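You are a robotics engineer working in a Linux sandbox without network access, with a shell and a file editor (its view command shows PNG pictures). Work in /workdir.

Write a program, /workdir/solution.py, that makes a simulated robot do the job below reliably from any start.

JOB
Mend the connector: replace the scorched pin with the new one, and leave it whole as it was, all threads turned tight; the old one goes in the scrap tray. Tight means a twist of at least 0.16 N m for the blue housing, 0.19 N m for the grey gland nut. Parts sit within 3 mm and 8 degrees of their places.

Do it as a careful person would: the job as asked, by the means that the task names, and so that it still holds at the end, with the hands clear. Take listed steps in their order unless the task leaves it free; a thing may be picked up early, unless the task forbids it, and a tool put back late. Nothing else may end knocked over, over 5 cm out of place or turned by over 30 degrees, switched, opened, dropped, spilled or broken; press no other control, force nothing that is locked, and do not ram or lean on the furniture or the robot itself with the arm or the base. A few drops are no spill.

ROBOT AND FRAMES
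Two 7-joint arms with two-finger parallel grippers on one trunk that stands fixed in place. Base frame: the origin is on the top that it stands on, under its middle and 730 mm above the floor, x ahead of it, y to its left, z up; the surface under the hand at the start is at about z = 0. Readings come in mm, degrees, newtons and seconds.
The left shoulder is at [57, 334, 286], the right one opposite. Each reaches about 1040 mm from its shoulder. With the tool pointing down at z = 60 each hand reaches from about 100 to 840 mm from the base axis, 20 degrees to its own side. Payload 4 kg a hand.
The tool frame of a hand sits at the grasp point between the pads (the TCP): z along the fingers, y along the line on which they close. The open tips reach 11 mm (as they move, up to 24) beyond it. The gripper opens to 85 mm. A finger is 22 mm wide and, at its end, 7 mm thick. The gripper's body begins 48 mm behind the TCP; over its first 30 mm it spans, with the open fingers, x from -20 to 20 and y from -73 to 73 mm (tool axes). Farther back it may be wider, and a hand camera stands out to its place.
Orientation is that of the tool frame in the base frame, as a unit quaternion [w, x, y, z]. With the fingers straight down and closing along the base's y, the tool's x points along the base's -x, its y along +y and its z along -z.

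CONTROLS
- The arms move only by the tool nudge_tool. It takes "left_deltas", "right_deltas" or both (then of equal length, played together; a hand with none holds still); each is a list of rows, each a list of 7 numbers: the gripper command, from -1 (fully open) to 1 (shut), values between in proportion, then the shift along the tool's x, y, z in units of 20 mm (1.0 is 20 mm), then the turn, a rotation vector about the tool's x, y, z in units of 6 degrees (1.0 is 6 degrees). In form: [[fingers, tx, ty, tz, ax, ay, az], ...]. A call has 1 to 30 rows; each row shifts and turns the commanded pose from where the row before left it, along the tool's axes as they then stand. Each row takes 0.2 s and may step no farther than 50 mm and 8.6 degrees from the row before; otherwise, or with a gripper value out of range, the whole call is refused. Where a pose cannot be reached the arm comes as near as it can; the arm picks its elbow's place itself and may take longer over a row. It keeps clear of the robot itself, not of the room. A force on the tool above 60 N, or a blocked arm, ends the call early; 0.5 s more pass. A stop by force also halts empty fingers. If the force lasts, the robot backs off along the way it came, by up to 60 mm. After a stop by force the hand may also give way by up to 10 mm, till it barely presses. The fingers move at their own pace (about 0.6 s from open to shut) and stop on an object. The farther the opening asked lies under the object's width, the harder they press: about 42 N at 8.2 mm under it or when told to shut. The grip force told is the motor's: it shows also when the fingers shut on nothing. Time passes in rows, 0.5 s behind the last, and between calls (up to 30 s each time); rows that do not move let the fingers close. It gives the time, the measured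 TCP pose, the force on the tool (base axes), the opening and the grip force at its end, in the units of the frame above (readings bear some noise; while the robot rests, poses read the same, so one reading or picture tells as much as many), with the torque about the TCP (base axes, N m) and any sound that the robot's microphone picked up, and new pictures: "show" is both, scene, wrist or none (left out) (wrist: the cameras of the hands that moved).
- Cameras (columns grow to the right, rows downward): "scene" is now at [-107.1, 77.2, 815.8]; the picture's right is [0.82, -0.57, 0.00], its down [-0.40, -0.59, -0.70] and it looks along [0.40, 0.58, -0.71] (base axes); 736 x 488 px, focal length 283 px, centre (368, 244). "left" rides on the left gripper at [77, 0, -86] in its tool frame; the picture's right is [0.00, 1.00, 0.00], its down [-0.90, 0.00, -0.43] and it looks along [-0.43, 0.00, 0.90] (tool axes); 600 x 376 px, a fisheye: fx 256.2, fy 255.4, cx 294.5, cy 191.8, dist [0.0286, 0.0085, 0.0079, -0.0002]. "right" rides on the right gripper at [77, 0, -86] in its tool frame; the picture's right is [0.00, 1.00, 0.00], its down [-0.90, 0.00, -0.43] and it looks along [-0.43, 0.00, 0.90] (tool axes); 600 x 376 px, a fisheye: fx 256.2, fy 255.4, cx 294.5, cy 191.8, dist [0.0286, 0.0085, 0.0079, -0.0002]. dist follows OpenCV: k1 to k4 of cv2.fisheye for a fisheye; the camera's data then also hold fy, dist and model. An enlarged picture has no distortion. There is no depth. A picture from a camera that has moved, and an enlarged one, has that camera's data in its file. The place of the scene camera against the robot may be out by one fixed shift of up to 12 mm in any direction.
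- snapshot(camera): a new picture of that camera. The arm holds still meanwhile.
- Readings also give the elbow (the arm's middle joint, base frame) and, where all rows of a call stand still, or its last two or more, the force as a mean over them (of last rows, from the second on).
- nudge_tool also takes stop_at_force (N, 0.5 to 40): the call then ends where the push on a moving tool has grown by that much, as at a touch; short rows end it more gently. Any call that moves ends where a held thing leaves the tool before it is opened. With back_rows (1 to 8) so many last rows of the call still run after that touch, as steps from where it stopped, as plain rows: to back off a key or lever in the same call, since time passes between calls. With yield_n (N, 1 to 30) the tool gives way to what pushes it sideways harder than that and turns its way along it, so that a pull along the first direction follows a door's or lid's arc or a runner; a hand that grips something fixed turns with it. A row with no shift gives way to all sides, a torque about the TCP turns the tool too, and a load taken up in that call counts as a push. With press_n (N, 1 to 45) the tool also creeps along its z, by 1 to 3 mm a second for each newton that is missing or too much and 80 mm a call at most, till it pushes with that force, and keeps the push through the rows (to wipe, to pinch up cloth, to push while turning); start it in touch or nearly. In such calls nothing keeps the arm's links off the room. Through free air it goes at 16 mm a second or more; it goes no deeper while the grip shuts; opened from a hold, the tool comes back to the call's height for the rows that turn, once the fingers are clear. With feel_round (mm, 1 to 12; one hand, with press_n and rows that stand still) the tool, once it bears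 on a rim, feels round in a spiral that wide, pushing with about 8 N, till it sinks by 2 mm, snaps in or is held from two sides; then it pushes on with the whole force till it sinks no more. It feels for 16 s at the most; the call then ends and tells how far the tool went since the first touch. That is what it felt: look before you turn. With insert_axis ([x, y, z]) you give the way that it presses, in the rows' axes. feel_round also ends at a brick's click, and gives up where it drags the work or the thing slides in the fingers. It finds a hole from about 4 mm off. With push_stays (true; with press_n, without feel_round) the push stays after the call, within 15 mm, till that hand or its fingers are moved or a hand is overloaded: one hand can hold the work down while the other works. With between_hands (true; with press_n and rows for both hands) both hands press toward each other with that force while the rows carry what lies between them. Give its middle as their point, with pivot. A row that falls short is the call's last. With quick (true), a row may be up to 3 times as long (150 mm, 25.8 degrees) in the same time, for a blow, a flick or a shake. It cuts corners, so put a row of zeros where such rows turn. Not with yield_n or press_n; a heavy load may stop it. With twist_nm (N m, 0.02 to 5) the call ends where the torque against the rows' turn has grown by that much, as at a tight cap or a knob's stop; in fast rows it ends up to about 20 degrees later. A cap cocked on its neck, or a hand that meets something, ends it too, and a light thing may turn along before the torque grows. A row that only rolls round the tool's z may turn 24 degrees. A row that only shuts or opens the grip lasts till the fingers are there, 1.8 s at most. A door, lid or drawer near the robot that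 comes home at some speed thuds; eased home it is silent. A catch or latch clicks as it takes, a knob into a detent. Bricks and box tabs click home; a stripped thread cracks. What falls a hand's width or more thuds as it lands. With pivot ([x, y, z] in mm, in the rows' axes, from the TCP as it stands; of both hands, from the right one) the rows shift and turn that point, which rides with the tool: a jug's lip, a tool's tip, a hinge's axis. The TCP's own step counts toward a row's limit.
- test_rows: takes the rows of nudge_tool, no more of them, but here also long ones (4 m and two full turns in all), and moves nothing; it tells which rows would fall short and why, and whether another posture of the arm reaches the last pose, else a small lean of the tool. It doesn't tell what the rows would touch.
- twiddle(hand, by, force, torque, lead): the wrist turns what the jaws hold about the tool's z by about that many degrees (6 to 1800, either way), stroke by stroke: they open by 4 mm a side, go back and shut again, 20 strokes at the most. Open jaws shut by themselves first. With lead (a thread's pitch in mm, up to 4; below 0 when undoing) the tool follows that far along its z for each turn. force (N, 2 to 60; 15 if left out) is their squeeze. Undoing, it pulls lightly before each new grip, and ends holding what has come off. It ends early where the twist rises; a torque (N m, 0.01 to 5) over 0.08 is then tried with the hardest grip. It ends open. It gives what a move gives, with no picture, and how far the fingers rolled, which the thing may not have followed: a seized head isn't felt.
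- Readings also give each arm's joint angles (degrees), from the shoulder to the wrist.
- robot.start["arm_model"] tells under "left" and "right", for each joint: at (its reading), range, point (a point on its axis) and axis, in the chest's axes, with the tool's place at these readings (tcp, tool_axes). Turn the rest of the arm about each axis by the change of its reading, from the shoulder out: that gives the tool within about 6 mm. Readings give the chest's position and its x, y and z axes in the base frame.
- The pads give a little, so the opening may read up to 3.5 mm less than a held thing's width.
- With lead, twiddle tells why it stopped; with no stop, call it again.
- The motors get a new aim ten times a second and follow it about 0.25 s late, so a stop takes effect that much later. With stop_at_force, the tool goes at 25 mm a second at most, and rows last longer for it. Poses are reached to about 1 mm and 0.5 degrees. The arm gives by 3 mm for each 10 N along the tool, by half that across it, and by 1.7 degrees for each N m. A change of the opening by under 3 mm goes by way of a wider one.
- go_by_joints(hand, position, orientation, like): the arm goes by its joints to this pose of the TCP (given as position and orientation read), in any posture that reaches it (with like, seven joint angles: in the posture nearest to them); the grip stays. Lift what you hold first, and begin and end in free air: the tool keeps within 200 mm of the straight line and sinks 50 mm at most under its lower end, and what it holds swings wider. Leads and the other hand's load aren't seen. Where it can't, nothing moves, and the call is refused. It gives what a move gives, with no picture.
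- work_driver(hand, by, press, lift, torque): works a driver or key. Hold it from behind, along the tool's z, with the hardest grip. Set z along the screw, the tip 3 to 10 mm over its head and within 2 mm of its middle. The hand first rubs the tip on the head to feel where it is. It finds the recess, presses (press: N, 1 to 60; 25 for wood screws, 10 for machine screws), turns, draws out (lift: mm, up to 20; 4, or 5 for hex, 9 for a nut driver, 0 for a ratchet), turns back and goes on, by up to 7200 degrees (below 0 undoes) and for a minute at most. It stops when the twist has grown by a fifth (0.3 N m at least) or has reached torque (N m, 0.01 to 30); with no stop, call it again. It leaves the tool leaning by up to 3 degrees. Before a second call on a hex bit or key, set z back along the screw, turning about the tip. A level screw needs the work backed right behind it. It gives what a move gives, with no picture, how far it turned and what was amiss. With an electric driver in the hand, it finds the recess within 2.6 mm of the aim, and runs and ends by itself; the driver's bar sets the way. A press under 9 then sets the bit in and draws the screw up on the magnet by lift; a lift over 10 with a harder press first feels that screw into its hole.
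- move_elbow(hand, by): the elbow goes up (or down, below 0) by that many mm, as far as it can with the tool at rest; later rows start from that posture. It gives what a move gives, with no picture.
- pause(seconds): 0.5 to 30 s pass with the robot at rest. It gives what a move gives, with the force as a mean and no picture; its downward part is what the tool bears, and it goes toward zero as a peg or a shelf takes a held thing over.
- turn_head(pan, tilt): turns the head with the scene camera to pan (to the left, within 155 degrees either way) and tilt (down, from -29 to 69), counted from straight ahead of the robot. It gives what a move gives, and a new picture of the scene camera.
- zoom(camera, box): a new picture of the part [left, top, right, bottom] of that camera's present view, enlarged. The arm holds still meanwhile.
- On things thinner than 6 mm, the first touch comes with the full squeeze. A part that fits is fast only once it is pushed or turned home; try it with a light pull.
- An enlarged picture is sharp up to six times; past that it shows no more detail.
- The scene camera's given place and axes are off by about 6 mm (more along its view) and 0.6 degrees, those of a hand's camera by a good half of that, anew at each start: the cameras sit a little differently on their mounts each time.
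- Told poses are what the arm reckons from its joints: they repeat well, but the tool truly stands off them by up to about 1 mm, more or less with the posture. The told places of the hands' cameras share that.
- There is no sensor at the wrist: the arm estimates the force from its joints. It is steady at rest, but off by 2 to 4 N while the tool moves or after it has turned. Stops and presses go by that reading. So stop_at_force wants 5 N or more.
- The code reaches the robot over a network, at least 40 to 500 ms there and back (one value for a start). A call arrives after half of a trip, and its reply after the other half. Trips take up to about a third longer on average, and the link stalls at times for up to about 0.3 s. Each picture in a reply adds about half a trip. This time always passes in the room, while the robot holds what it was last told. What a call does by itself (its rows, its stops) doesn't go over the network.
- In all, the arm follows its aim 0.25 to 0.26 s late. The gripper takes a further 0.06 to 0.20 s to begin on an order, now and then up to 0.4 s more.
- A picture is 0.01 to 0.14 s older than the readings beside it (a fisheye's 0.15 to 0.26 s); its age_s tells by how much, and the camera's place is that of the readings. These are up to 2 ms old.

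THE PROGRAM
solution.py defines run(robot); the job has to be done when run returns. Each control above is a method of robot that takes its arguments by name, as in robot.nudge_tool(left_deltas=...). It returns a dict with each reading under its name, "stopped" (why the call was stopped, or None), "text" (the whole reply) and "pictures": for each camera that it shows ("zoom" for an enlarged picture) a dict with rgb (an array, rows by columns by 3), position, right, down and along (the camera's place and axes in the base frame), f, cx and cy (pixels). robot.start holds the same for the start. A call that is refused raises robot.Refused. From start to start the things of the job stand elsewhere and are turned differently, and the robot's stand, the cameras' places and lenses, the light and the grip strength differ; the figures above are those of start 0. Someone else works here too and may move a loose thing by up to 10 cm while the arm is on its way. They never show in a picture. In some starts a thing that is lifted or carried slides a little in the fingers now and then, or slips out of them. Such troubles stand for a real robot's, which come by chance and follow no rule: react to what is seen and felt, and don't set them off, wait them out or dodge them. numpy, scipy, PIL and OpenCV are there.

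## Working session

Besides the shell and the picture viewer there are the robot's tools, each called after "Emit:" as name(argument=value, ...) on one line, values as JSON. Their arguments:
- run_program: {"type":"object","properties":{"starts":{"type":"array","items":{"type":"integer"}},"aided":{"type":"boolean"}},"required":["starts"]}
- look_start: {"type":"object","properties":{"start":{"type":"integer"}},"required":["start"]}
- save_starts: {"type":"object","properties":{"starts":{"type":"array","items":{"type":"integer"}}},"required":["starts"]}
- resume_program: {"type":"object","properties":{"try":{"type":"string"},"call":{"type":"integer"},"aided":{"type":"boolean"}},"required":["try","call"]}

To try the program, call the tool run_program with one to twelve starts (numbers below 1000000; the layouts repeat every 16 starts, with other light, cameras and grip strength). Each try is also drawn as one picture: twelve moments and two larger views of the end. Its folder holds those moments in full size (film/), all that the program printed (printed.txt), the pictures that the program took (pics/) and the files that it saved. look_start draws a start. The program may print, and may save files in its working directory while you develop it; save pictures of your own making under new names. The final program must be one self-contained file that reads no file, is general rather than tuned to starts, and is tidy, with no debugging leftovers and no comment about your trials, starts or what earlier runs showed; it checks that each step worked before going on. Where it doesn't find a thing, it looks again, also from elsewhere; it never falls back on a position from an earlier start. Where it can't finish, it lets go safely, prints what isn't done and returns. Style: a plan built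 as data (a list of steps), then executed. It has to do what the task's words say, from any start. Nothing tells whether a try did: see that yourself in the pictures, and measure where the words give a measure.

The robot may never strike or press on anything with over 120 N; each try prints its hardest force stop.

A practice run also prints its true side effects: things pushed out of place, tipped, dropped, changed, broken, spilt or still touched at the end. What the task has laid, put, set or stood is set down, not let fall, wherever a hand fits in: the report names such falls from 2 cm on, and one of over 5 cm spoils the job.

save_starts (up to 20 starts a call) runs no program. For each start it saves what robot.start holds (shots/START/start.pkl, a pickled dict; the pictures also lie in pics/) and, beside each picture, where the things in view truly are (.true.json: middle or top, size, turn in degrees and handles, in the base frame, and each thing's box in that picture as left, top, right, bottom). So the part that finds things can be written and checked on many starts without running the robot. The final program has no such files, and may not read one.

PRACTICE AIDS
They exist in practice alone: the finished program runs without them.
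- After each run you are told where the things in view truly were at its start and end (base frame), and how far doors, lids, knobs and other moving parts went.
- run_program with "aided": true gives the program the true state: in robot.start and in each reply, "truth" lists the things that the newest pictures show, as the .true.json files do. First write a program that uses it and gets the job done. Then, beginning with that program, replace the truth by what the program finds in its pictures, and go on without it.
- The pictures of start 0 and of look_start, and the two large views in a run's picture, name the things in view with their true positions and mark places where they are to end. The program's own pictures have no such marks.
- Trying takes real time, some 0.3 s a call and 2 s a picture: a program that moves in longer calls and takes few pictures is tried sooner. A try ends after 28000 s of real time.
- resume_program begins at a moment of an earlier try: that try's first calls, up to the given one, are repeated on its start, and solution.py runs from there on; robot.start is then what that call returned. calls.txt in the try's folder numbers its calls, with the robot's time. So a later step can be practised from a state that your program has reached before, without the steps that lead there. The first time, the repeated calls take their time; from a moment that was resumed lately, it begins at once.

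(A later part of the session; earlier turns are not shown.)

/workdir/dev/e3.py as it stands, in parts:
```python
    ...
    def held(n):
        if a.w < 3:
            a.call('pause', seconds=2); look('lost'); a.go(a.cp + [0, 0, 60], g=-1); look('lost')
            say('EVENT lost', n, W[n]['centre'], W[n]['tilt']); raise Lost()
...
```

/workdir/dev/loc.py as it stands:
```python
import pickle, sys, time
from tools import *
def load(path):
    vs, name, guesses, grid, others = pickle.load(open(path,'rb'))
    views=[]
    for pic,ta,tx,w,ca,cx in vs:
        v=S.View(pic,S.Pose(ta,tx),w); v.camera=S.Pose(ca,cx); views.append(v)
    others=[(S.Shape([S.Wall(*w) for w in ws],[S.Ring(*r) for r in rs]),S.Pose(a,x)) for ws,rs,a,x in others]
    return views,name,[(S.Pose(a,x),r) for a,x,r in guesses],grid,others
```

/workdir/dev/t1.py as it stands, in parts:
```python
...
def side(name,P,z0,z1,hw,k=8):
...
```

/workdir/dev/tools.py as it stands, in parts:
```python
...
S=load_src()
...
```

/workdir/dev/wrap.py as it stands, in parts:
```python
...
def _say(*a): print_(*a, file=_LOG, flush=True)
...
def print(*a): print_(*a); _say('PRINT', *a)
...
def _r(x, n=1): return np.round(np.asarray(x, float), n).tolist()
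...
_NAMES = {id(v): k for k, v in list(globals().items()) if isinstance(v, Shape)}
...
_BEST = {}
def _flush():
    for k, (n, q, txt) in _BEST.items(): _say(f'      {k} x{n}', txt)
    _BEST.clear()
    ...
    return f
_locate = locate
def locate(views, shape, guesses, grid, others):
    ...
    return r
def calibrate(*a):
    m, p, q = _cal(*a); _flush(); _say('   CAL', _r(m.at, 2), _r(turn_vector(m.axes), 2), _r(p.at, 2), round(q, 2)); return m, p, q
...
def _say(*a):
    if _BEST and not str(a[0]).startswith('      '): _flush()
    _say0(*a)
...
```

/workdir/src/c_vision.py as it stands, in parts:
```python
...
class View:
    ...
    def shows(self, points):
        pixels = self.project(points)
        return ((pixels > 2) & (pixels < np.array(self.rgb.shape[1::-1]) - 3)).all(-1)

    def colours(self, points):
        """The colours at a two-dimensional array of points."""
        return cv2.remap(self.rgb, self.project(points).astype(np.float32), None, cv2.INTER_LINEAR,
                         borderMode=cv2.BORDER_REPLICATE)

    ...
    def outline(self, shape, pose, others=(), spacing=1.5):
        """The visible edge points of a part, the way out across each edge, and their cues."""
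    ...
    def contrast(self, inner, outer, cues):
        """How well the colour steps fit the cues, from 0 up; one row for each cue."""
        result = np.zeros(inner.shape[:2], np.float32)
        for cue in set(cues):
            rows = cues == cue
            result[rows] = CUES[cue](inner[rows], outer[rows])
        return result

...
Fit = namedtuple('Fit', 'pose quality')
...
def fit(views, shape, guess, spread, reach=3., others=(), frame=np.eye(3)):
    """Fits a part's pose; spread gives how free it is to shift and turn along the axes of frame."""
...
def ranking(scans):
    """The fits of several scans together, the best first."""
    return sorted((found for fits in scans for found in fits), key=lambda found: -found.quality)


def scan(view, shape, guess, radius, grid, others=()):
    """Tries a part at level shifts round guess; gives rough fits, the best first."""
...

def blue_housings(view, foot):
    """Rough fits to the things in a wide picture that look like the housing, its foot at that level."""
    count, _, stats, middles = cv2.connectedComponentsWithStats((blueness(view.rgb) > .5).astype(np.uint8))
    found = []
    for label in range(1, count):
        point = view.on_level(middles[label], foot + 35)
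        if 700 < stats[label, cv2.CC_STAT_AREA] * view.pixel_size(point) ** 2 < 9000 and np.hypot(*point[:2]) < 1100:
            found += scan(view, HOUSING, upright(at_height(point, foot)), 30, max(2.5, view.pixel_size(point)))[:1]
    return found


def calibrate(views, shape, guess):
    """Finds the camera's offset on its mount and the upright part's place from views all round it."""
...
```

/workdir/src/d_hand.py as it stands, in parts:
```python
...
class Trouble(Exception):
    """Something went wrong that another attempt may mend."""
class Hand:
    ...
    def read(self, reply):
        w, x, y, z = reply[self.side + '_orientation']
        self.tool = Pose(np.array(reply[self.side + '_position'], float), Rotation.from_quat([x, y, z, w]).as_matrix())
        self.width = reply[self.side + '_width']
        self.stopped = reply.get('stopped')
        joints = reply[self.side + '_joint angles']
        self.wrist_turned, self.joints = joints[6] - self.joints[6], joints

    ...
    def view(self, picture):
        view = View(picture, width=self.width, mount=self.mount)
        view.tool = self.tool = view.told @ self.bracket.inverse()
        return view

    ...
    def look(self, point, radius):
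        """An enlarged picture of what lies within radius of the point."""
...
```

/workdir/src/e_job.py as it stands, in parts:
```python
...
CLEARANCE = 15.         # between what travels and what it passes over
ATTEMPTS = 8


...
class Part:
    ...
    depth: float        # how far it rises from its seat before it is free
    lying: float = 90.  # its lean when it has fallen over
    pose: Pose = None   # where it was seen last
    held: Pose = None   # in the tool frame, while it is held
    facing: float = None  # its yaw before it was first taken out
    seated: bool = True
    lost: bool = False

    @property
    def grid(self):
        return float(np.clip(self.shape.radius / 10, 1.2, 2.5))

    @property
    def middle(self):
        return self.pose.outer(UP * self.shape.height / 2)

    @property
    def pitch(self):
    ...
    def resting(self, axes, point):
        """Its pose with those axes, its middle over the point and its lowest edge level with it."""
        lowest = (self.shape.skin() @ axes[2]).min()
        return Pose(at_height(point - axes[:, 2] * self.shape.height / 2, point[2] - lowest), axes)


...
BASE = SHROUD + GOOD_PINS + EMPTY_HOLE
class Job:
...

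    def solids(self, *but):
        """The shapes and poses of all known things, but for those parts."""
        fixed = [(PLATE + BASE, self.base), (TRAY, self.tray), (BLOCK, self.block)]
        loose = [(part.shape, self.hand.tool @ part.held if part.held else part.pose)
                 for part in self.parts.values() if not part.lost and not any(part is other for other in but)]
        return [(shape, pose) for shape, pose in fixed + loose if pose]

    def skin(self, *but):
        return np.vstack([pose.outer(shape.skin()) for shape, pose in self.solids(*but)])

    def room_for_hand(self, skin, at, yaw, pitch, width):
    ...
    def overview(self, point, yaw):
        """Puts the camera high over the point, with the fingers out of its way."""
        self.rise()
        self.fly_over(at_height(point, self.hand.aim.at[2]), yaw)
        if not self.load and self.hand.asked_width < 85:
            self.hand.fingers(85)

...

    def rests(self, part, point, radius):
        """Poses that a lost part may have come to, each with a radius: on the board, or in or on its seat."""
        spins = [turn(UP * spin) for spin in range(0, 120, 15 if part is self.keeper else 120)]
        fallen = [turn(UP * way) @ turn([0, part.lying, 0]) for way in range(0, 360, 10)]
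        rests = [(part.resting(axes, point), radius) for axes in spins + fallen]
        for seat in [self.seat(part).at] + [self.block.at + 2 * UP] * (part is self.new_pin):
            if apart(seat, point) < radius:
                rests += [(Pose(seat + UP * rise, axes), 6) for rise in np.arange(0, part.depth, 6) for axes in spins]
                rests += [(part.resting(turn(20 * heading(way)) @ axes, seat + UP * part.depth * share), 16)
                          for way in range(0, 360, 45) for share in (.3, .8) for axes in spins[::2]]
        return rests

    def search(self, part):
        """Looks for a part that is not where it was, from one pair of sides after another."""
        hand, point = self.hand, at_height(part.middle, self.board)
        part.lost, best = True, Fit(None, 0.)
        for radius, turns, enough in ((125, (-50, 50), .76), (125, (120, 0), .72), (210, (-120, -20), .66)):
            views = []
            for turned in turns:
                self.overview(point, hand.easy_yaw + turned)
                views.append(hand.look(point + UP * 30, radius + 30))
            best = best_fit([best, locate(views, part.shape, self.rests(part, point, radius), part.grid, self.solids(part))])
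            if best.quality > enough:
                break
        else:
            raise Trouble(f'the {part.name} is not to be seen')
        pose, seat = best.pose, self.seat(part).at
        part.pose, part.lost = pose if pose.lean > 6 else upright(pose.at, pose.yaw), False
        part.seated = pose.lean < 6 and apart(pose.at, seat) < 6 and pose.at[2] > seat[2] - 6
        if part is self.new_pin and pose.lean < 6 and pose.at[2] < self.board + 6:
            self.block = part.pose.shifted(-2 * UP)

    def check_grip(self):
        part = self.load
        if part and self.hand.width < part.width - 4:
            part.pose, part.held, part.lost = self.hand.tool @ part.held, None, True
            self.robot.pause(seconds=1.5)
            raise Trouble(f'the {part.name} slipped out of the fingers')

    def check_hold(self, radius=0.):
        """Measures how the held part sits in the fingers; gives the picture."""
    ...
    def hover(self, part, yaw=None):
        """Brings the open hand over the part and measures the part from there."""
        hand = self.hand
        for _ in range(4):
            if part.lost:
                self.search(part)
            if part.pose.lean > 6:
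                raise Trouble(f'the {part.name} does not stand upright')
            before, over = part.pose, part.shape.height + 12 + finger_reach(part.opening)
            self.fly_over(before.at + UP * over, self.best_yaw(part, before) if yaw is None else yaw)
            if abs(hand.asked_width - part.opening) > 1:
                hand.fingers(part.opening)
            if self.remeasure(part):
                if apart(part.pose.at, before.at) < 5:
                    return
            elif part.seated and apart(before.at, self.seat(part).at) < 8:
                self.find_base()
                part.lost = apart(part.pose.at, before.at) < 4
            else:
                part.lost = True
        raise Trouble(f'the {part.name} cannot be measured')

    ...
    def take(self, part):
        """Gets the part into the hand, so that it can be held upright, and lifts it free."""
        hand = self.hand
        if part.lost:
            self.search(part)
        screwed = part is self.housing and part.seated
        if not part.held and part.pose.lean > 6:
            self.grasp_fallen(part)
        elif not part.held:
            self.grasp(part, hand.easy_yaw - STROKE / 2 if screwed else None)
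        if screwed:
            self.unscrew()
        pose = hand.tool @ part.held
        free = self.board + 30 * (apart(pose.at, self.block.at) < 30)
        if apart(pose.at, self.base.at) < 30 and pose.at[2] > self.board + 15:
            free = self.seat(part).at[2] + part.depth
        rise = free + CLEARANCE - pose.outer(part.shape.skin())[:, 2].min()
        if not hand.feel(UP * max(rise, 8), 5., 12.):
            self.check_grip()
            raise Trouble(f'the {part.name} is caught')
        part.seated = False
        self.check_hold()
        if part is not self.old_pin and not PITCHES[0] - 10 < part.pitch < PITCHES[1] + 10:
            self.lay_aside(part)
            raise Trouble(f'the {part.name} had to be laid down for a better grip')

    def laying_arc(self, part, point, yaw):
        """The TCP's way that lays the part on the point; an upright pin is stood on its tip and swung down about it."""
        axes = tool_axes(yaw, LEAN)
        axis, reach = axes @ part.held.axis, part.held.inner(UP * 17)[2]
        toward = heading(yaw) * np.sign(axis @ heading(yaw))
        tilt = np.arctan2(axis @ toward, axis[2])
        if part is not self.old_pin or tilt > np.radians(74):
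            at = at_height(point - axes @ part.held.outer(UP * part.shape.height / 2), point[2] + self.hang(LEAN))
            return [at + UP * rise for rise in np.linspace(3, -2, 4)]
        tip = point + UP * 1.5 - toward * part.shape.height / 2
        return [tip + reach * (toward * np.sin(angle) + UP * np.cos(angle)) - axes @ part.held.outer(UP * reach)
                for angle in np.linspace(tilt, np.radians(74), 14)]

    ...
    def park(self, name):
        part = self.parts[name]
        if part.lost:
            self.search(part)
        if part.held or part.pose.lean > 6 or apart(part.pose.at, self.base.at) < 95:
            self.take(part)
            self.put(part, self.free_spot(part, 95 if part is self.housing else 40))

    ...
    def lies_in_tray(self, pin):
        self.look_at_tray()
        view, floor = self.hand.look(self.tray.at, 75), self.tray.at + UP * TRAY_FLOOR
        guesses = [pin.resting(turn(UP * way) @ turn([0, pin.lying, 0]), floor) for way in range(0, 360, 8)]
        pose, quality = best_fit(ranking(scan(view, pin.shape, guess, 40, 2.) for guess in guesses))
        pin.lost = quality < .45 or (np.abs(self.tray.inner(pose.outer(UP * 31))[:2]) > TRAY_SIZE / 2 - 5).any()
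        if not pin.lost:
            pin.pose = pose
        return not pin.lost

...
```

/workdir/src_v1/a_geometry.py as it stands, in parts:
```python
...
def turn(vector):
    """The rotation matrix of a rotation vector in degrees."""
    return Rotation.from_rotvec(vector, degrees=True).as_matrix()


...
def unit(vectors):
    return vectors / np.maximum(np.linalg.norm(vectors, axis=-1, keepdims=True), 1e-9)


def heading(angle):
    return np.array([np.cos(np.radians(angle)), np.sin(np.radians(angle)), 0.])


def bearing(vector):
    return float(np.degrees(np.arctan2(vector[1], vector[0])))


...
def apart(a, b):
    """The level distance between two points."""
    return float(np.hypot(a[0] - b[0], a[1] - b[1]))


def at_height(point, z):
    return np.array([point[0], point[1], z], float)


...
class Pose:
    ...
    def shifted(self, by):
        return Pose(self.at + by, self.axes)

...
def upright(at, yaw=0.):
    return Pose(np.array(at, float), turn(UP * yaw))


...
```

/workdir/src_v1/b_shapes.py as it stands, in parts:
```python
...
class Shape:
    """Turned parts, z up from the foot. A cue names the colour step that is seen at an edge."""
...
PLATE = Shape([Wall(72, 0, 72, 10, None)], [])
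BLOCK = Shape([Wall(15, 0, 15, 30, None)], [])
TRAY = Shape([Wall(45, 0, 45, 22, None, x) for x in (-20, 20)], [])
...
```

View /workdir/tmp/a.png

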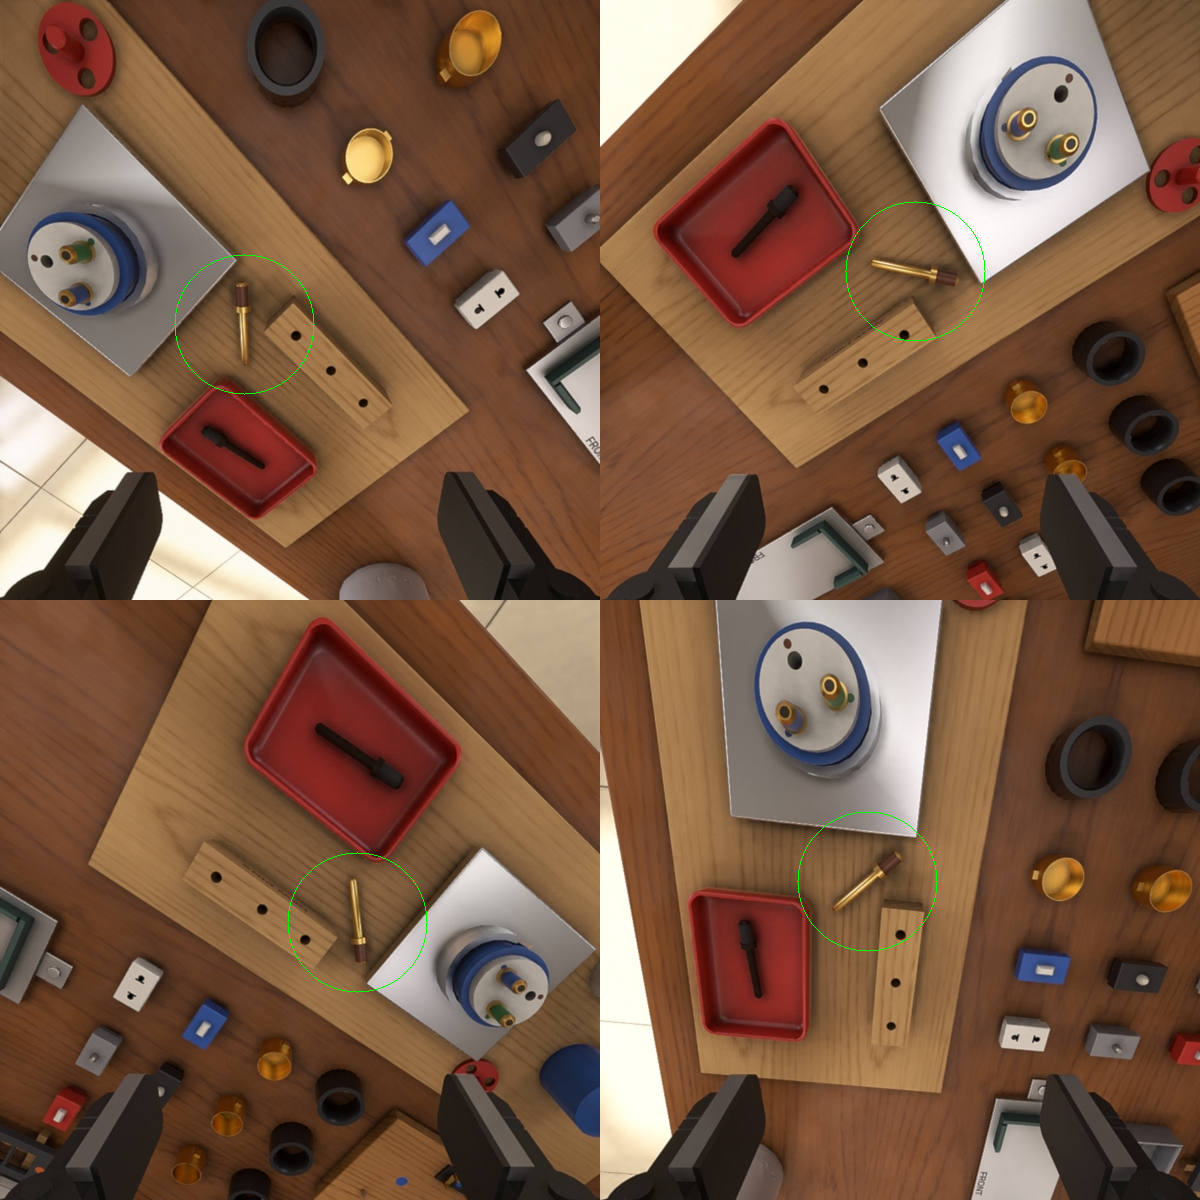

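```bash
cd /workdir && for d in runs/0*; do if [ -f $d/log.txt ]; then awk -v d=$d '/^FAULT/{f=NR} /left the tool|slipped/{ if (NR-f>8) print d, NR, substr($0,1,170)}' $d/log.txt; fi; done | head -30; ls runs | wc -l; grep -il "slid\|slip" runs/*/printed.txt | head -20; cat runs/027_start1/printed.txt | head -20
```

```text
runs/013_start6 199      >> stopped in row 10 (left hand): the held thing left the tool; the commanded pose is now the measured one
runs/016_start12 33      >> stopped in row 2 (left hand): the held thing left the tool; the commanded pose is now the measured one
runs/017_start3 110      >> stopped in row 7 (left hand): the held thing left the tool; the commanded pose is now the measured one
runs/027_start3 514 #325 move<fly_over<put<install t=564 p=[515.2, 637.5, 191.2] yaw=-136 pit=0.2 f=[-0.0, 0.0, 0.0] w=0.0 j=[-32, 37, 3, -7] heard: thud | stopped in row 10 (left hand): the
runs/027_start3 515 PRINT put back the housing: stopped in row 10 (left hand): the held thing left the tool; the commanded pose is now the measured one
runs/027_start3 517 PRINT   the housing slipped out of the fingers
74
runs/026_start1/printed.txt
runs/026_start2/printed.txt
runs/026_start3/printed.txt
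runs/026_start4/printed.txt
runs/027_start1/printed.txt
runs/027_start2/printed.txt
runs/027_start3/printed.txt
runs/027_start4/printed.txt
runs/028_start5/printed.txt
runs/028_start6/printed.txt
runs/028_start7/printed.txt
runs/028_start8/printed.txt
FAULT slip ('housing', True) 31
unscrew the housing and set it aside: the housing slipped out of the fingers
FAULT slip ('liner', True) 36
set aside the liner with the cord clamp: the liner slipped out of the fingers
FAULT slip ('keeper', True) 51
set aside the pin keeper: the keeper slipped out of the fingers
FAULT slip ('scorched pin', True) 58
lay the scorched pin in the scrap tray: the scorched pin slipped out of the fingers
FAULT slip ('new pin', False) 18
put in the new pin: the new pin slipped out of the fingers
put back the pin keeper: the fingers did not close on the keeper
FAULT slip ('keeper', False) 52
put back the pin keeper: the keeper slipped out of the fingers
FAULT slip ('liner', False) 30
put back the liner with the cord clamp: the liner slipped out of the fingers
FAULT slip ('housing', False) 24
put back the housing: the housing slipped out of the fingers
The connector is mended and the scorched pin lies in the scrap tray.
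```

```bash
cd /workdir && for x in 013_start6:199 016_start12:33 017_start3:110; do d=${x%:*}; n=${x#*:}; echo == $d; sed -n "$((n-8)),$((n+6))p" runs/$d/log.txt | cut -c1-200; done; ls runs | tr '\n' ' '
```

```text
== 013_start6
[go] t=330.6 p=[562.7, 667.5, 170.2] yaw=-135.0 tilt=[0.2 0.3] f=[0.2, 1.8, -1.3] mz=-0.07 w=80.3 gf=0.1 j7=-15.5
[go] t=332.6 p=[562.5, 668.2, 93.6] yaw=-134.9 tilt=[0.1 0.3] f=[1.4, 1.9, -0.3] mz=-0.05 w=80.3 gf=0.1 j7=-16.9
[go] t=334.9 p=[562.6, 668.2, 68.6] yaw=-134.9 tilt=[0.1 0.3] f=[0.4, 0.2, -1.2] mz=-0.05 w=80.3 gf=0.1 j7=-17.0
[settle] t=336.1 p=[562.9, 668.3, 68.1] yaw=-135.4 tilt=[0.1 0.3] f=[0.2, 0.9, -0.7] mz=-0.01 w=80.3 gf=0.1 j7=-16.5
[settle] t=337.4 p=[563.4, 668.1, 68.2] yaw=-135.0 tilt=[-0.  -0.3] f=[1.1, 0.0, -0.9] mz=-0.06 w=80.3 gf=0.1 j7=-16.7
[settle] t=338.6 p=[563.1, 668.1, 67.7] yaw=-135.0 tilt=[-0.  -0.3] f=[-0.7, 1.8, -0.9] mz=0.0 w=80.3 gf=0.0 j7=-16.7
[grip blue housing] t=340.6 p=[563.1, 667.8, 68.3] yaw=-134.8 tilt=[-0.1 -0.1] f=[0.8, 1.0, 0.1] mz=-0.03 w=54.9 gf=40.3 j7=-16.7
[lift] t=344.5 p=[562.9, 667.6, 128.9] yaw=-134.8 tilt=[ 0.3 -0. ] f=[-0.7, 2.1, 1.2] mz=-0.14 w=0.0 gf=31.9 j7=-16.0 STOP
     >> stopped in row 10 (left hand): the held thing left the tool; the commanded pose is now the measured one
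   T lifted blue housing [560.0, 673.0, 49.0] 37.0 0 rel [ 1.6 -6.1 79.9]
   T lifted grey gland nut [560.0, 673.0, 87.0] 37.0 0 rel [ 1.7 -6.  41.9]
[go] t=347.1 p=[562.8, 667.9, 195.0] yaw=-134.8 tilt=[ 0.3 -0. ] f=[1.4, 0.6, -0.9] mz=-0.25 w=0.0 gf=32.0 j7=-15.2
[carry] t=350.0 p=[399.8, 548.8, 194.8] yaw=-135.0 tilt=[ 0.3 -0. ] f=[0.1, 3.3, 1.1] mz=-0.13 w=0.0 gf=31.9 j7=-16.6
[go] t=351.6 p=[399.9, 548.1, 191.9] yaw=-135.0 tilt=[ 0.2 -0.2] f=[2.4, 2.5, 0.9] mz=-0.09 w=0.0 gf=31.7 j7=-16.7
[down housing] t=356.3 p=[400.4, 548.5, 152.1] yaw=-135.0 tilt=[ 0.3 -0. ] f=[-1.4, -0.5, 1.4] mz=0.03 w=0.0 gf=31.1 j7=-18.3 STOP
== 016_start12
[grip] t=54.9 p=[400.1, 547.9, 129.0] yaw=95.5 tilt=[-0.1  0.1] f=[-1.8, -1.3, 0.9] mz=0.09 w=54.0 gf=38.2 j7=55.7
[turn -240] t=61.6 p=[400.5, 547.8, 132.2] yaw=-24.5 tilt=[-0.  -0.1] f=[1.1, 1.2, -0.8] mz=-0.13 w=54.0 gf=39.1 j7=-146.7
   T undone blue housing [400.0, 548.0, 113.0] -94.0 0 rel [ 0.5  0.  19.2]
   T undone grey gland nut [400.0, 548.0, 151.0] -94.0 0 rel [  0.5  -0.1 -18.8]
[lift] t=64.3 p=[400.1, 547.6, 197.2] yaw=-24.6 tilt=[-0.  -0.1] f=[0.8, 1.2, -0.9] mz=-0.26 w=54.4 gf=0.3 j7=-141.9
   T lifted blue housing [399.0, 552.0, 113.0] -109.0 5 rel [ 2.9  3.7 84.2]
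   T lifted grey gland nut [399.0, 555.0, 151.0] -109.0 5 rel [ 4.1  6.4 46.2]
[carry] t=65.5 p=[400.8, 548.3, 196.3] yaw=-24.6 tilt=[-0.  -0.1] f=[1.5, 1.1, 0.3] mz=-0.23 w=0.0 gf=31.4 j7=-141.8 STOP
     >> stopped in row 2 (left hand): the held thing left the tool; the commanded pose is now the measured one
[pause] t=68.2 p=[400.8, 548.2, 196.4] yaw=-24.6 tilt=[-0.  -0.1] f=[1.5, 1.6, 0.3] mz=-0.23 w=0.0 gf=31.1 j7=-141.8
   T lost black cord clamp [399.0, 548.0, 119.0] -139.0 0 rel [ 1.6 -0.8 77.4]
   T lost blue housing [400.0, 548.0, 111.0] -108.0 0 rel [ 0.7 -0.3 85.4]
   T lost grey gland nut [400.0, 548.0, 149.0] -108.0 0 rel [ 0.7 -0.4 47.4]
[go] t=70.0 p=[400.4, 547.9, 256.7] yaw=-24.6 tilt=[0. 0.] f=[1.9, 1.9, 0.4] mz=-0.13 w=85.2 gf=0.0 j7=-138.4
EVENT lost blue housing [400.0, 548.0, 111.0] 0
== 017_start3
[go] t=163.7 p=[519.9, 590.2, 140.0] yaw=-105.0 tilt=[0. 0.] f=[0.3, -1.3, -0.6] mz=-0.05 w=24.5 gf=0.1 j7=-75.4
[go] t=165.9 p=[403.5, 559.9, 140.0] yaw=-105.0 tilt=[0. 0.] f=[0.3, -1.1, 0.8] mz=-0.12 w=21.8 gf=0.1 j7=-77.4
[go] t=167.0 p=[403.8, 559.9, 139.8] yaw=-105.0 tilt=[0. 0.] f=[-0.2, -0.9, 0.7] mz=-0.1 w=21.8 gf=0.2 j7=-77.4
[go] t=168.4 p=[403.3, 559.5, 128.9] yaw=-105.0 tilt=[-0.  -0.2] f=[-1.0, -0.9, 0.6] mz=-0.1 w=21.8 gf=0.0 j7=-78.1
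[go] t=170.1 p=[403.2, 560.1, 103.9] yaw=-105.0 tilt=[-0.  -0.2] f=[-0.9, -0.3, -0.1] mz=-0.06 w=21.8 gf=0.1 j7=-79.9
[settle] t=171.1 p=[404.2, 560.4, 104.0] yaw=-105.0 tilt=[0. 0.] f=[-2.7, -1.1, -0.6] mz=-0.14 w=21.8 gf=0.1 j7=-80.6
[grip scorched pin] t=172.5 p=[403.2, 560.6, 104.6] yaw=-105.0 tilt=[-0.2  0. ] f=[-3.9, -0.8, -0.3] mz=-0.15 w=8.8 gf=43.6 j7=-80.5
[go] t=174.8 p=[403.8, 559.9, 135.7] yaw=-105.1 tilt=[0. 0.] f=[-1.0, -0.2, 1.0] mz=0.01 w=0.0 gf=35.0 j7=-77.2 STOP
     >> stopped in row 7 (left hand): the held thing left the tool; the commanded pose is now the measured one
[pause] t=177.4 p=[403.7, 560.0, 135.7] yaw=-105.0 tilt=[0. 0.] f=[-1.0, -0.3, 0.9] mz=0.0 w=0.0 gf=35.2 j7=-77.2
   T lost scorched pin [404.0, 560.0, 63.0] -132.0 0 rel [ 0.1  0.3 72.7]
[go] t=179.3 p=[404.0, 559.6, 195.6] yaw=-105.1 tilt=[0.1 0.1] f=[-0.5, -0.8, 0.7] mz=-0.06 w=84.7 gf=0.1 j7=-72.6
EVENT lost scorched pin [404.0, 560.0, 63.0] 0
[go] t=181.2 p=[403.9, 560.0, 249.7] yaw=-105.1 tilt=[0.1 0.1] f=[-0.7, -0.6, 0.1] mz=-0.31 w=84.7 gf=0.0 j7=-68.9
002_start1 003_start1 004_start1 005_start1 006_start1 007_start1 008_start1 009_start1 010_start1 011_start1 012_start1 013_start0 013_start2 013_start3 013_start4 013_start5 013_start6 014_start3 015_start3 016_start10 016_start11 016_start12 016_start13 016_start14 016_start15 016_start3 016_start5 016_start6 016_start7 016_start8 016_start9 017_start2 017_start3 017_start4 017_start7 018_start1 019_start1 020_start0 020_start13 020_start14 020_start18 020_start19 020_start9 021_start18 022_start18 023_start18 024_start0 024_start13 024_start14 024_start9 025_start16 025_start17 025_start20 025_start21 025_start22 025_start23 025_start24 025_start25 025_start26 025_start27 025_start28 025_start29 026_start1 026_start2 026_start3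 026_start4 027_start1 027_start2 027_start3 027_start4 028_start5 028_start6 028_start7 028_start8 
```

```bash
cd /workdir/dev && cat > s1.py <<'EOF'
from loc import *
UP=S.UP
def scan2(view, shape, guess, radius, grid, others, score):
    tile = min(20., radius)
    ticks = np.arange(-tile, tile + grid / 2, grid)
    shifts = np.stack([*np.meshgrid(ticks, ticks), np.zeros((len(ticks),) * 2)], -1).reshape(-1, 3)
    span = np.arange(-np.ceil((radius - tile) / (2 * tile)), np.ceil((radius - tile) / (2 * tile)) + 1) * 2 * tile
    found = {k:[] for k in score}
    for x in span:
        for y in span:
            pose = guess.shifted([x, y, 0])
            if np.hypot(x, y) > radius + tile or not view.shows(pose.outer(UP * shape.height / 2)): continue
            points, across, cues = view.outline(shape, pose, others, max(2., shape.radius / 5))
            if len(points) < 12: continue
            inner, outer = (view.colours((points + side * grid * across)[:, None] + shifts) for side in (-.8, .8))
            c=view.contrast(inner, outer, cues)
            for k,f in score.items():
                s=f(c)/max(len(points),30)
                found[k].append(S.Fit(pose.shifted(shifts[s.argmax()]), float(s.max())))
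    return found
score={'c7':lambda c:np.clip(c,0,.7).sum(0)/.7,'c4':lambda c:np.clip(c,0,.4).sum(0)/.4,'c25':lambda c:np.clip(c,0,.25).sum(0)/.25,
 'sq':lambda c:np.sqrt(np.clip(c,0,.7)/.7).sum(0),'neg':lambda c:np.clip(c,-.3,.4).sum(0)/.4, 'band':lambda c:np.clip((c-.08)/.25,0,1).sum(0)}
T=np.array([354,463,15.])
for f in ['028_start7/loc227','028_start7/loc231']:
    views,name,g,grid,o=load('/workdir/runs/'+f+'.pkl')
    for v in views:
        t=time.time(); allf={k:[] for k in score}
        for gs,r in g:
            for k,x in scan2(v,S.NEW_PIN,gs,r,grid,o,score).items(): allf[k]+=x
        out=[]
        for k,x in allf.items():
            x=S.ranking([x]); seen=[]; rank=None
            for p,q in x:
                m=p.outer(UP*31)
                if any(np.linalg.norm(m-s)<10 for s in seen): continue
                seen.append(m)
                if np.linalg.norm(m-T)<5: rank=len(seen); break
                if len(seen)>60: break
            out.append(f'{k}:{rank} {q:.2f}/{x[0].quality:.2f}')
        print(f, ' | '.join(out), f'{time.time()-t:.0f}s')
EOF
python3 s1.py
```

```text
028_start7/loc227 c7:4 0.68/0.84 | c4:6 0.79/0.94 | c25:11 0.86/0.99 | sq:5 0.76/0.90 | neg:10 0.76/0.94 | band:9 0.79/0.95 42s
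028_start7/loc227 c7:4 0.77/0.93 | c4:3 0.85/0.98 | c25:7 0.88/0.98 | sq:2 0.83/0.96 | neg:3 0.84/0.98 | band:4 0.85/0.98 37s
028_start7/loc231 c7:5 0.75/0.91 | c4:3 0.88/0.96 | c25:5 0.91/0.97 | sq:3 0.82/0.94 | neg:5 0.84/0.96 | band:3 0.88/0.96 34s
028_start7/loc231 c7:4 0.67/0.83 | c4:4 0.79/0.88 | c25:9 0.85/0.92 | sq:4 0.75/0.86 | neg:6 0.74/0.88 | band:4 0.79/0.89 41s
```

```bash
cd /workdir/dev && cat > s2.py <<'EOF'
from loc import *
UP=S.UP
from multiprocessing import Pool
def locate(views, shape, guesses, grid, others):
    tried, fits = [], []
    for pose, _ in S.ranking(S.scan(views[0], shape, guess, radius, grid, others)[:3] for guess, radius in guesses):
        middle = pose.outer(UP * shape.height / 2)
        if len(tried) >= 8 or any(np.linalg.norm(middle - before) < 8 for before in tried): continue
        tried.append(middle)
        ray = S.unit(views[0].camera.at - middle)
        for along, _ in S.ranking(S.scan(views[1], shape, pose.shifted(ray * step), grid, grid, others) for step in range(-12, 48, 3))[:1]:
            rough = S.fit(views, shape, along, [4, 4, 6, 15, 15, 15], 4., others)
            f=S.fit(views, shape, rough.pose, [4, 4, 6, 15, 15, 15], 2.5, others)
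            qs=[S.fit([v],shape,f.pose,[1,1,1,.5,.5,.5],2.,others).quality for v in views]
            fits.append((f.pose,f.quality,qs))
    return sorted(fits,key=lambda x:-min(x[2]))
def one(f):
    views,name,g,grid,o=load('/workdir/runs/'+f+'.pkl')
    shape=getattr(S,name)
    o=[(S.BASE,o[0][1])]+o[2:]
    groups={'seat':[x for x in g if x[1]==6],'board':[x for x in g if x[1]>100 and x[0].lean<1],'tilt':[x for x in g if x[1]==16]}
    if 'L' in sys.argv: groups['lying']=[x for x in g if x[1]>100 and x[0].lean>1]
    out=f+' '+name
    for k,gs in groups.items():
        t=time.time(); r=locate(views,shape,gs,grid,o)
        out+=f'\n   {k:6} {time.time()-t:.0f}s '+' | '.join(f'{np.round(p.outer(UP*shape.height/2)).astype(int).tolist()} L{p.lean:.0f} {q:.2f} ({qs[0]:.2f} {qs[1]:.2f})' for p,q,qs in r[:3])
    return out
if __name__=='__main__':
    fs=[a for a in sys.argv[1:] if a!='L']
    with Pool(2) as p:
        for r in p.imap(one,fs): print(r,flush=True)
EOF
OMP_NUM_THREADS=1 python3 s2.py 028_start5/loc{55,92,96,136,176,219,223} 028_start6/loc{57,95,185,218,276} 028_start7/loc{95,141,187}; OMP_NUM_THREADS=1 python3 s2.py L 028_start7/loc{227,231}
```

```text
028_start5/loc55 HOUSING
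   seat   2s [400, 549, 115] L0 0.88 (0.85 0.88) | [400, 549, 115] L0 0.88 (0.85 0.88) | [400, 549, 115] L0 0.88 (0.85 0.88)
   board  1s [378, 509, 89] L2 0.27 (0.23 0.30) | [384, 568, 90] L2 0.15 (0.17 0.14) | [386, 546, 84] L1 0.25 (0.36 0.14)
   tilt   3s [413, 550, 172] L22 0.29 (0.29 0.28) | [401, 537, 159] L18 0.33 (0.27 0.41) | [412, 547, 154] L17 0.26 (0.26 0.33)
028_start5/loc92 LINER
   seat   1s [400, 549, 105] L2 0.72 (0.75 0.75) | [400, 549, 105] L2 0.75 (0.76 0.74)
   board  2s [501, 645, 20] L7 0.35 (0.42 0.33) | [504, 446, 39] L4 0.30 (0.34 0.27) | [391, 540, 80] L8 0.26 (0.24 0.27)
   tilt   3s [400, 549, 105] L3 0.74 (0.76 0.81) | [399, 550, 106] L8 0.65 (0.75 0.59) | [410, 546, 125] L15 0.31 (0.43 0.21)
028_start5/loc96 LINER
   seat   1s [400, 549, 106] L2 0.64 (0.73 0.77) | [400, 549, 106] L2 0.64 (0.73 0.77)
   board  2s [413, 553, 69] L5 0.36 (0.24 0.44) | [463, 466, 66] L1 0.25 (0.25 0.24)
   tilt   2s [400, 549, 106] L3 0.62 (0.75 0.74) | [404, 547, 105] L21 0.42 (0.68 0.26) | [389, 554, 128] L21 0.23 (0.33 0.22)
028_start5/loc136 KEEPER
   seat   1s [396, 547, 108] L0 0.74 (0.69 0.82) | [396, 547, 108] L0 0.74 (0.69 0.83) | [399, 554, 84] L9 0.31 (0.24 0.44)
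   board  7s [406, 566, 56] L10 0.45 (0.40 0.51) | [335, 407, 28] L5 0.35 (0.36 0.36) | [267, 516, 40] L16 0.28 (0.28 0.27)
   tilt   1s [396, 547, 108] L0 0.74 (0.69 0.81) | [400, 547, 106] L19 0.42 (0.48 0.36)
028_start5/loc176 OLD_PIN
   seat   1s [403, 562, 63] L1 0.79 (0.79 0.83) | [403, 562, 63] L1 0.79 (0.79 0.83) | [406, 564, 90] L2 0.33 (0.34 0.35)
   board  2s [409, 541, 64] L1 0.72 (0.80 0.65) | [387, 546, 63] L0 0.71 (0.78 0.60) | [517, 571, 45] L2 0.49 (0.59 0.44)
   tilt   2s [403, 562, 63] L1 0.79 (0.79 0.83) | [399, 563, 66] L23 0.48 (0.58 0.34) | [406, 560, 91] L17 0.40 (0.48 0.31)
028_start5/loc219 NEW_PIN
   seat   2s [354, 426, 45] L2 0.58 (0.62 0.56) | [354, 426, 45] L2 0.58 (0.62 0.56) | [354, 427, 51] L3 0.51 (0.45 0.55)
   board  2s [354, 426, 45] L2 0.58 (0.62 0.58) | [482, 434, 58] L2 0.35 (0.39 0.35) | [375, 313, 29] L3 0.30 (0.34 0.26)
   tilt   2s [350, 426, 50] L19 0.53 (0.58 0.55) | [365, 426, 45] L19 0.44 (0.47 0.42) | [354, 421, 41] L10 0.50 (0.42 0.58)
028_start5/loc223 NEW_PIN
   seat   2s [354, 425, 40] L1 0.55 (0.63 0.58) | [351, 425, 43] L6 0.60 (0.60 0.58) | [352, 425, 59] L4 0.43 (0.46 0.46)
   board  2s [409, 539, 64] L0 0.81 (0.79 0.82) | [351, 425, 43] L6 0.59 (0.60 0.58) | [269, 481, 77] L4 0.25 (0.36 0.22)
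   tilt   3s [348, 425, 39] L15 0.53 (0.56 0.48) | [362, 425, 40] L19 0.51 (0.64 0.44) | [352, 426, 61] L18 0.45 (0.56 0.35)
028_start6/loc57 HOUSING
   seat   2s [400, 550, 114] L0 0.80 (0.87 0.83) | [400, 550, 114] L0 0.79 (0.88 0.82) | [400, 550, 114] L0 0.80 (0.87 0.82)
   board  2s [376, 508, 93] L3 0.26 (0.26 0.25) | [509, 449, 37] L1 0.20 (0.22 0.24) | [393, 543, 95] L1 0.17 (0.16 0.17)
   tilt   4s [398, 538, 160] L20 0.31 (0.32 0.32) | [401, 539, 162] L17 0.28 (0.32 0.28) | [411, 551, 170] L18 0.23 (0.22 0.24)
028_start6/loc95 LINER
   seat   1s [404, 547, 109] L4 0.26 (0.31 0.25) | [402, 548, 110] L2 0.26 (0.35 0.18)
   board  2s [503, 447, 43] L6 0.41 (0.39 0.43) | [499, 559, 41] L5 0.38 (0.41 0.37) | [544, 556, 20] L3 0.31 (0.46 0.32)
   tilt   3s [410, 547, 120] L20 0.21 (0.25 0.21) | [407, 555, 116] L24 0.24 (0.25 0.21) | [408, 559, 103] L19 0.23 (0.30 0.21)
028_start6/loc185 KEEPER
   seat   2s [396, 550, 106] L1 0.76 (0.76 0.78) | [396, 550, 106] L1 0.76 (0.76 0.78) | [409, 553, 106] L5 0.31 (0.32 0.29)
   board  7s [264, 515, 33] L9 0.31 (0.36 0.27) | [404, 566, 61] L4 0.31 (0.26 0.39) | [389, 565, 57] L8 0.31 (0.24 0.30)
   tilt   3s [396, 550, 106] L1 0.77 (0.77 0.78) | [396, 550, 106] L1 0.76 (0.76 0.78) | [396, 550, 106] L1 0.77 (0.75 0.78)
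028_start6/loc218 KEEPER
   seat   0s 
   board  7s [518, 600, 23] L0 0.79 (0.86 0.89) | [629, 552, 35] L1 0.29 (0.34 0.29) | [530, 556, 36] L11 0.29 (0.25 0.35)
   tilt   0s 
028_start6/loc276 NEW_PIN
   seat   1s [352, 426, 47] L5 0.58 (0.53 0.57) | [354, 426, 42] L1 0.55 (0.50 0.63) | [356, 428, 71] L3 0.33 (0.37 0.33)
   board  2s [354, 424, 33] L5 0.55 (0.38 0.65) | [374, 313, 29] L5 0.33 (0.35 0.35) | [413, 533, 49] L8 0.34 (0.35 0.28)
   tilt   3s [350, 428, 43] L20 0.42 (0.41 0.44) | [365, 425, 42] L22 0.42 (0.38 0.49) | [360, 420, 42] L18 0.39 (0.32 0.49)
028_start7/loc95 LINER
   seat   1s [401, 549, 105] L3 0.66 (0.71 0.77) | [403, 549, 106] L6 0.56 (0.73 0.56)
   board  2s [511, 628, 23] L13 0.45 (0.58 0.39) | [501, 448, 44] L7 0.30 (0.30 0.30) | [392, 542, 75] L3 0.21 (0.19 0.24)
   tilt   2s [401, 548, 106] L7 0.57 (0.68 0.70) | [403, 549, 106] L6 0.56 (0.72 0.55) | [411, 550, 125] L21 0.22 (0.34 0.14)
028_start7/loc141 KEEPER
   seat   1s [399, 548, 92] L1 0.66 (0.71 0.70) | [399, 548, 92] L1 0.66 (0.71 0.70)
   board  6s [390, 546, 76] L14 0.49 (0.62 0.35) | [411, 536, 60] L16 0.41 (0.32 0.43) | [395, 567, 55] L5 0.53 (0.23 0.68)
   tilt   2s [399, 548, 92] L1 0.65 (0.71 0.71) | [397, 550, 91] L19 0.55 (0.52 0.66) | [414, 540, 99] L24 0.22 (0.26 0.16)
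028_start7/loc187 OLD_PIN
   seat   2s [402, 562, 62] L2 0.71 (0.80 0.76) | [402, 562, 62] L2 0.71 (0.80 0.76) | [405, 561, 75] L3 0.43 (0.70 0.32)
   board  2s [408, 540, 64] L1 0.54 (0.76 0.59) | [386, 546, 61] L1 0.72 (0.88 0.47) | [514, 546, 63] L10 0.25 (0.44 0.15)
   tilt   2s [403, 561, 61] L1 0.64 (0.86 0.82) | [402, 561, 62] L2 0.77 (0.80 0.77) | [397, 561, 67] L26 0.47 (0.59 0.35)
028_start7/loc227 NEW_PIN
   seat   1s [353, 425, 68] L1 0.28 (0.37 0.28) | [351, 429, 28] L3 0.26 (0.22 0.30) | [354, 427, 44] L9 0.23 (0.18 0.29)
   board  2s [274, 519, 33] L3 0.37 (0.39 0.33) | [374, 315, 37] L10 0.29 (0.42 0.31) | [420, 342, 37] L7 0.28 (0.34 0.28)
   tilt   3s [361, 438, 60] L19 0.37 (0.45 0.32) | [363, 440, 46] L27 0.35 (0.42 0.31) | [350, 428, 41] L21 0.30 (0.33 0.27)
   lying  48s [250, 475, 18] L86 0.79 (0.84 0.89) | [353, 464, 13] L86 0.60 (0.54 0.64) | [238, 512, 19] L75 0.39 (0.36 0.41)
028_start7/loc231 NEW_PIN
   seat   1s [352, 426, 34] L4 0.44 (0.45 0.42) | [345, 425, 95] L2 0.35 (0.32 0.36) | [340, 423, 81] L1 0.30 (0.26 0.39)
   board  1s [408, 538, 64] L1 0.73 (0.80 0.77) | [265, 486, 27] L6 0.36 (0.46 0.26)
   tilt   2s [343, 424, 62] L12 0.28 (0.30 0.28) | [350, 438, 63] L18 0.33 (0.39 0.28) | [343, 418, 86] L21 0.24 (0.27 0.24)
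   lying  49s [252, 475, 24] L86 0.71 (0.92 0.82) | [353, 463, 18] L88 0.49 (0.50 0.51) | [397, 541, 60] L78 0.58 (0.71 0.41)
```

```bash
cd /workdir && cp -r src src_v2 && python3 - <<'EOF'
import re
p='src/c_vision.py'; s=open(p).read()
a=s.index('def locate('); b=s.index('def blue_housings(')
s=s[:a]+'''def suspects(view, shape, guesses, grid, others):
    """The few best fits of a part to a wide picture; guesses are poses, each with a radius to search."""
    middles, fits = [], []
    for pose, _ in ranking(scan(view, shape, guess, radius, grid, others)[:5] for guess, radius in guesses):
        middle = shape.middle(pose)
        if len(fits) < 20 and all(np.linalg.norm(middle - before) > 5 for before in middles):
            middles.append(middle)
            fits.append(fit([view], shape, pose, [3, 3, 3, 3, 3, 6], 3., others))
    return [found for found in ranking([fits]) if found.quality > .35][:3]


def triangulate(views, shape, pose, grid, others):
    """Fits a part in any posture to two views, beginning with its pose as the first one shows it."""
    ray = unit(views[0].camera.at - shape.middle(pose))
    along = ranking(scan(views[1], shape, pose.shifted(ray * step), grid, grid, others) for step in range(-15, 40, 2))
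    pose = along[0].pose if along else pose
    for reach in (4., 2.5):
        pose = fit(views, shape, pose, [4, 4, 6, 10, 10, 10], reach, others).pose
    return Fit(pose, min(fit([view], shape, pose, [1, 1, 1, .5, .5, .5], 2., others).quality for view in views))


'''+s[b:]
s=s.replace("        middle = pose.outer(UP * shape.height / 2)\n        slopes","        middle = shape.middle(pose)\n        slopes")
s=s.replace("not view.shows(pose.outer(UP * shape.height / 2))","not view.shows(shape.middle(pose))")
open(p,'w').write(s)

p='src/b_shapes.py'; s=open(p).read()
s=s.replace('''    @property
    def height(self):''','''    def swollen(self, by):
        return Shape([w._replace(r0=w.r0 + by, r1=w.r1 + by, z0=w.z0 - by, z1=w.z1 + by) for w in self.walls], [])

    def middle(self, pose):
        return pose.outer(UP * self.height / 2)

    @property
    def height(self):''')
open(p,'w').write(s)

p='src/e_job.py'; s=open(p).read()
a=s.index('    def rests(self'); b=s.index('    def check_grip(self')
s=s[:a]+'''    def rests(self, part, point, radius):
        """Groups of poses that a lost part may have come to, each pose with a radius to search."""
        spins = [turn(UP * spin) for spin in range(0, 120, 15 if part is self.keeper else 120)]
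        seats = [self.seat(part).at] + [self.block.at + 2 * UP] * (part is self.new_pin)
        seats = [seat for seat in seats if apart(seat, point) < radius]
        yield [(Pose(seat + UP * rise, axes), 6) for seat in seats for rise in range(0, 45, 6) for axes in spins]
        yield [(part.resting(axes, point), radius) for axes in spins]
        yield [(part.resting(turn(20 * heading(way)) @ axes, seat + UP * part.depth * share), 16)
               for seat in seats for way in range(0, 360, 45) for share in (.3, .8) for axes in spins[::2]]
        yield [(part.resting(turn(UP * way) @ turn([0, part.lying, 0]), point), radius) for way in range(0, 360, 10)]

    def sight(self, part, point, radius, yaw, others):
        """Looks for the part from that side; gives an enlarged picture and a pose if it seems to be there."""
        self.overview(point, yaw)
        wide = self.hand.look(point + UP * 30, radius + 30)
        for guesses in self.rests(part, point, radius):
            for pose, _ in suspects(wide, part.shape, guesses, part.grid, others):
                view = self.hand.look(part.shape.middle(pose), 55)
                pose, quality = fit([view], part.shape, pose, [3, 3, 3, 4, 4, 6], 3., others)
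                if quality > .62 and pose.outer(part.shape.skin())[:, 2].min() > -5:
                    return view, pose
        return None, None

    def search(self, part):
        """Looks for a part that is not where it was, and makes sure of it from a second side."""
        hand, point = self.hand, at_height(part.middle, self.board)
        part.lost = True
        others = [(shape.swollen(3 * (part.shape.radius < 10)), pose)
                  for shape, pose in [(BASE, self.base), (BLOCK, self.block), *self.loose_solids(part)]]
        for radius, first, second in ((125, 0, 80), (125, 120, 40), (210, -120, -40), (210, -60, -130)):
            view, pose = self.sight(part, point, radius, hand.easy_yaw + first, others)
            if view:
                self.overview(part.shape.middle(pose), hand.easy_yaw + second)
                views = [view, hand.look(part.shape.middle(pose), 65)]
                pose, quality = triangulate(views, part.shape, pose, part.grid, others)
                if quality > .62:
                    break
        else:
            raise Trouble(f'the {part.name} is not to be seen')
        seat = self.seat(part).at
        part.pose, part.lost = pose if pose.lean > UPRIGHT else upright(pose.at, pose.yaw), False
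        part.seated = part.stands and apart(pose.at, seat) < 6 and pose.at[2] > seat[2] - 6
        if part is self.new_pin and part.stands and pose.at[2] < self.board + 6:
            self.block = part.pose.shifted(-2 * UP)

'''+s[b:]
s=s.replace('''    def solids(self, *but):
        """The shapes and poses of all known things, but for those parts."""
        fixed = [(PLATE + BASE, self.base), (TRAY, self.tray), (BLOCK, self.block)]
        loose = [(part.shape, self.hand.tool @ part.held if part.held else part.pose)
                 for part in self.parts.values() if not part.lost and not any(part is other for other in but)]
        return [(shape, pose) for shape, pose in fixed + loose if pose]

    def skin(self, *but):
        return np.vstack([pose.outer(shape.skin()) for shape, pose in self.solids(*but)])
''','''    def loose_solids(self, but=None):
        return [(part.shape, self.hand.tool @ part.held if part.held else part.pose)
                for part in self.parts.values() if part.pose and not part.lost and part is not but]

    def solids(self, but=None):
        """The shapes and poses of all known things, but for that part."""
        fixed = [(PLATE + BASE, self.base), (TRAY, self.tray), (BLOCK, self.block)]
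        return [(shape, pose) for shape, pose in fixed if pose] + self.loose_solids(but)

    def skin(self, but=None):
        return np.vstack([pose.outer(shape.skin()) for shape, pose in self.solids(but)])
''')
s=s.replace('''        return self.pose.outer(UP * self.shape.height / 2)
''','''        return self.shape.middle(self.pose)

    @property
    def stands(self):
        return self.pose.lean <= UPRIGHT
''')
s=s.replace("ATTEMPTS = 8\n","UPRIGHT = 7.            # the greatest lean of a part that counts as standing\nATTEMPTS = 8\n")
s=s.replace("if part.pose.lean > 6:\n","if not part.stands:\n").replace("if not part.held and part.pose.lean > 6:","if not part.held and not part.stands:").replace("part.held or part.pose.lean > 6 or","part.held or not part.stands or")
s=s.replace("part.held.outer(UP * part.shape.height / 2)","part.shape.middle(part.held)").replace("pose.outer(UP * 31)","pin.shape.middle(pose)")
open(p,'w').write(s)
EOF
grep -n "lean > 6\|lean < 6" src/e_job.py; python3 - <<'EOF'
p='/workdir/dev/wrap.py'; s=open(p).read()
a=s.index('_locate = locate'); b=s.index('def calibrate(*a)')
s=s[:a]+'''_suspects, _tri = suspects, triangulate
def _dump(kind, views, shape, rest, others):
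    _pk.dump(([(v.picture, v.tool.at, v.tool.axes, v.width, v.camera.at, v.camera.axes) for v in views], _NAMES[id(shape)], rest, 0,
              [([tuple(w) for w in o.walls], [tuple(w) for w in o.rings], p.at, p.axes) for o, p in others]), open(f'{kind}{_N[0]}.pkl', 'wb'))
def _txt(shape, r): return f'q={r.quality:.2f} mid={_r(shape.middle(r.pose))} lean={r.pose.lean:.0f} way={bearing(r.pose.axis):.0f}'
def suspects(view, shape, guesses, grid, others):
    _flush(); t = _time.process_time(); r = _suspects(view, shape, guesses, grid, others); _BEST.clear()
    if len(guesses) == 36: _dump('sus', [view], shape, [(g.at, g.axes, x) for g, x in guesses], others)
    _say('   SUSPECTS', _NAMES[id(shape)], len(guesses), ' | '.join(_txt(shape, f) for f in r), f'{_time.process_time() - t:.0f}s')
    return r
def triangulate(views, shape, pose, grid, others):
    _flush(); r = _tri(views, shape, pose, grid, others); _BEST.clear()
    _dump('tri', views, shape, [(pose.at, pose.axes, 0)], others)
    _say('   LOCATE', _NAMES[id(shape)], _txt(shape, r))
    return r
'''+s[b:]
open(p,'w').write(s)
EOF
cd /workdir; ./build.sh dev/wrap.py dev/faults.py
```

```text
359:        if not hand.feel(-UP * (9.5 if part.pose.lean > 60 and part.width < 20 else 8), 2., 6.):
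1544 solution.py
```

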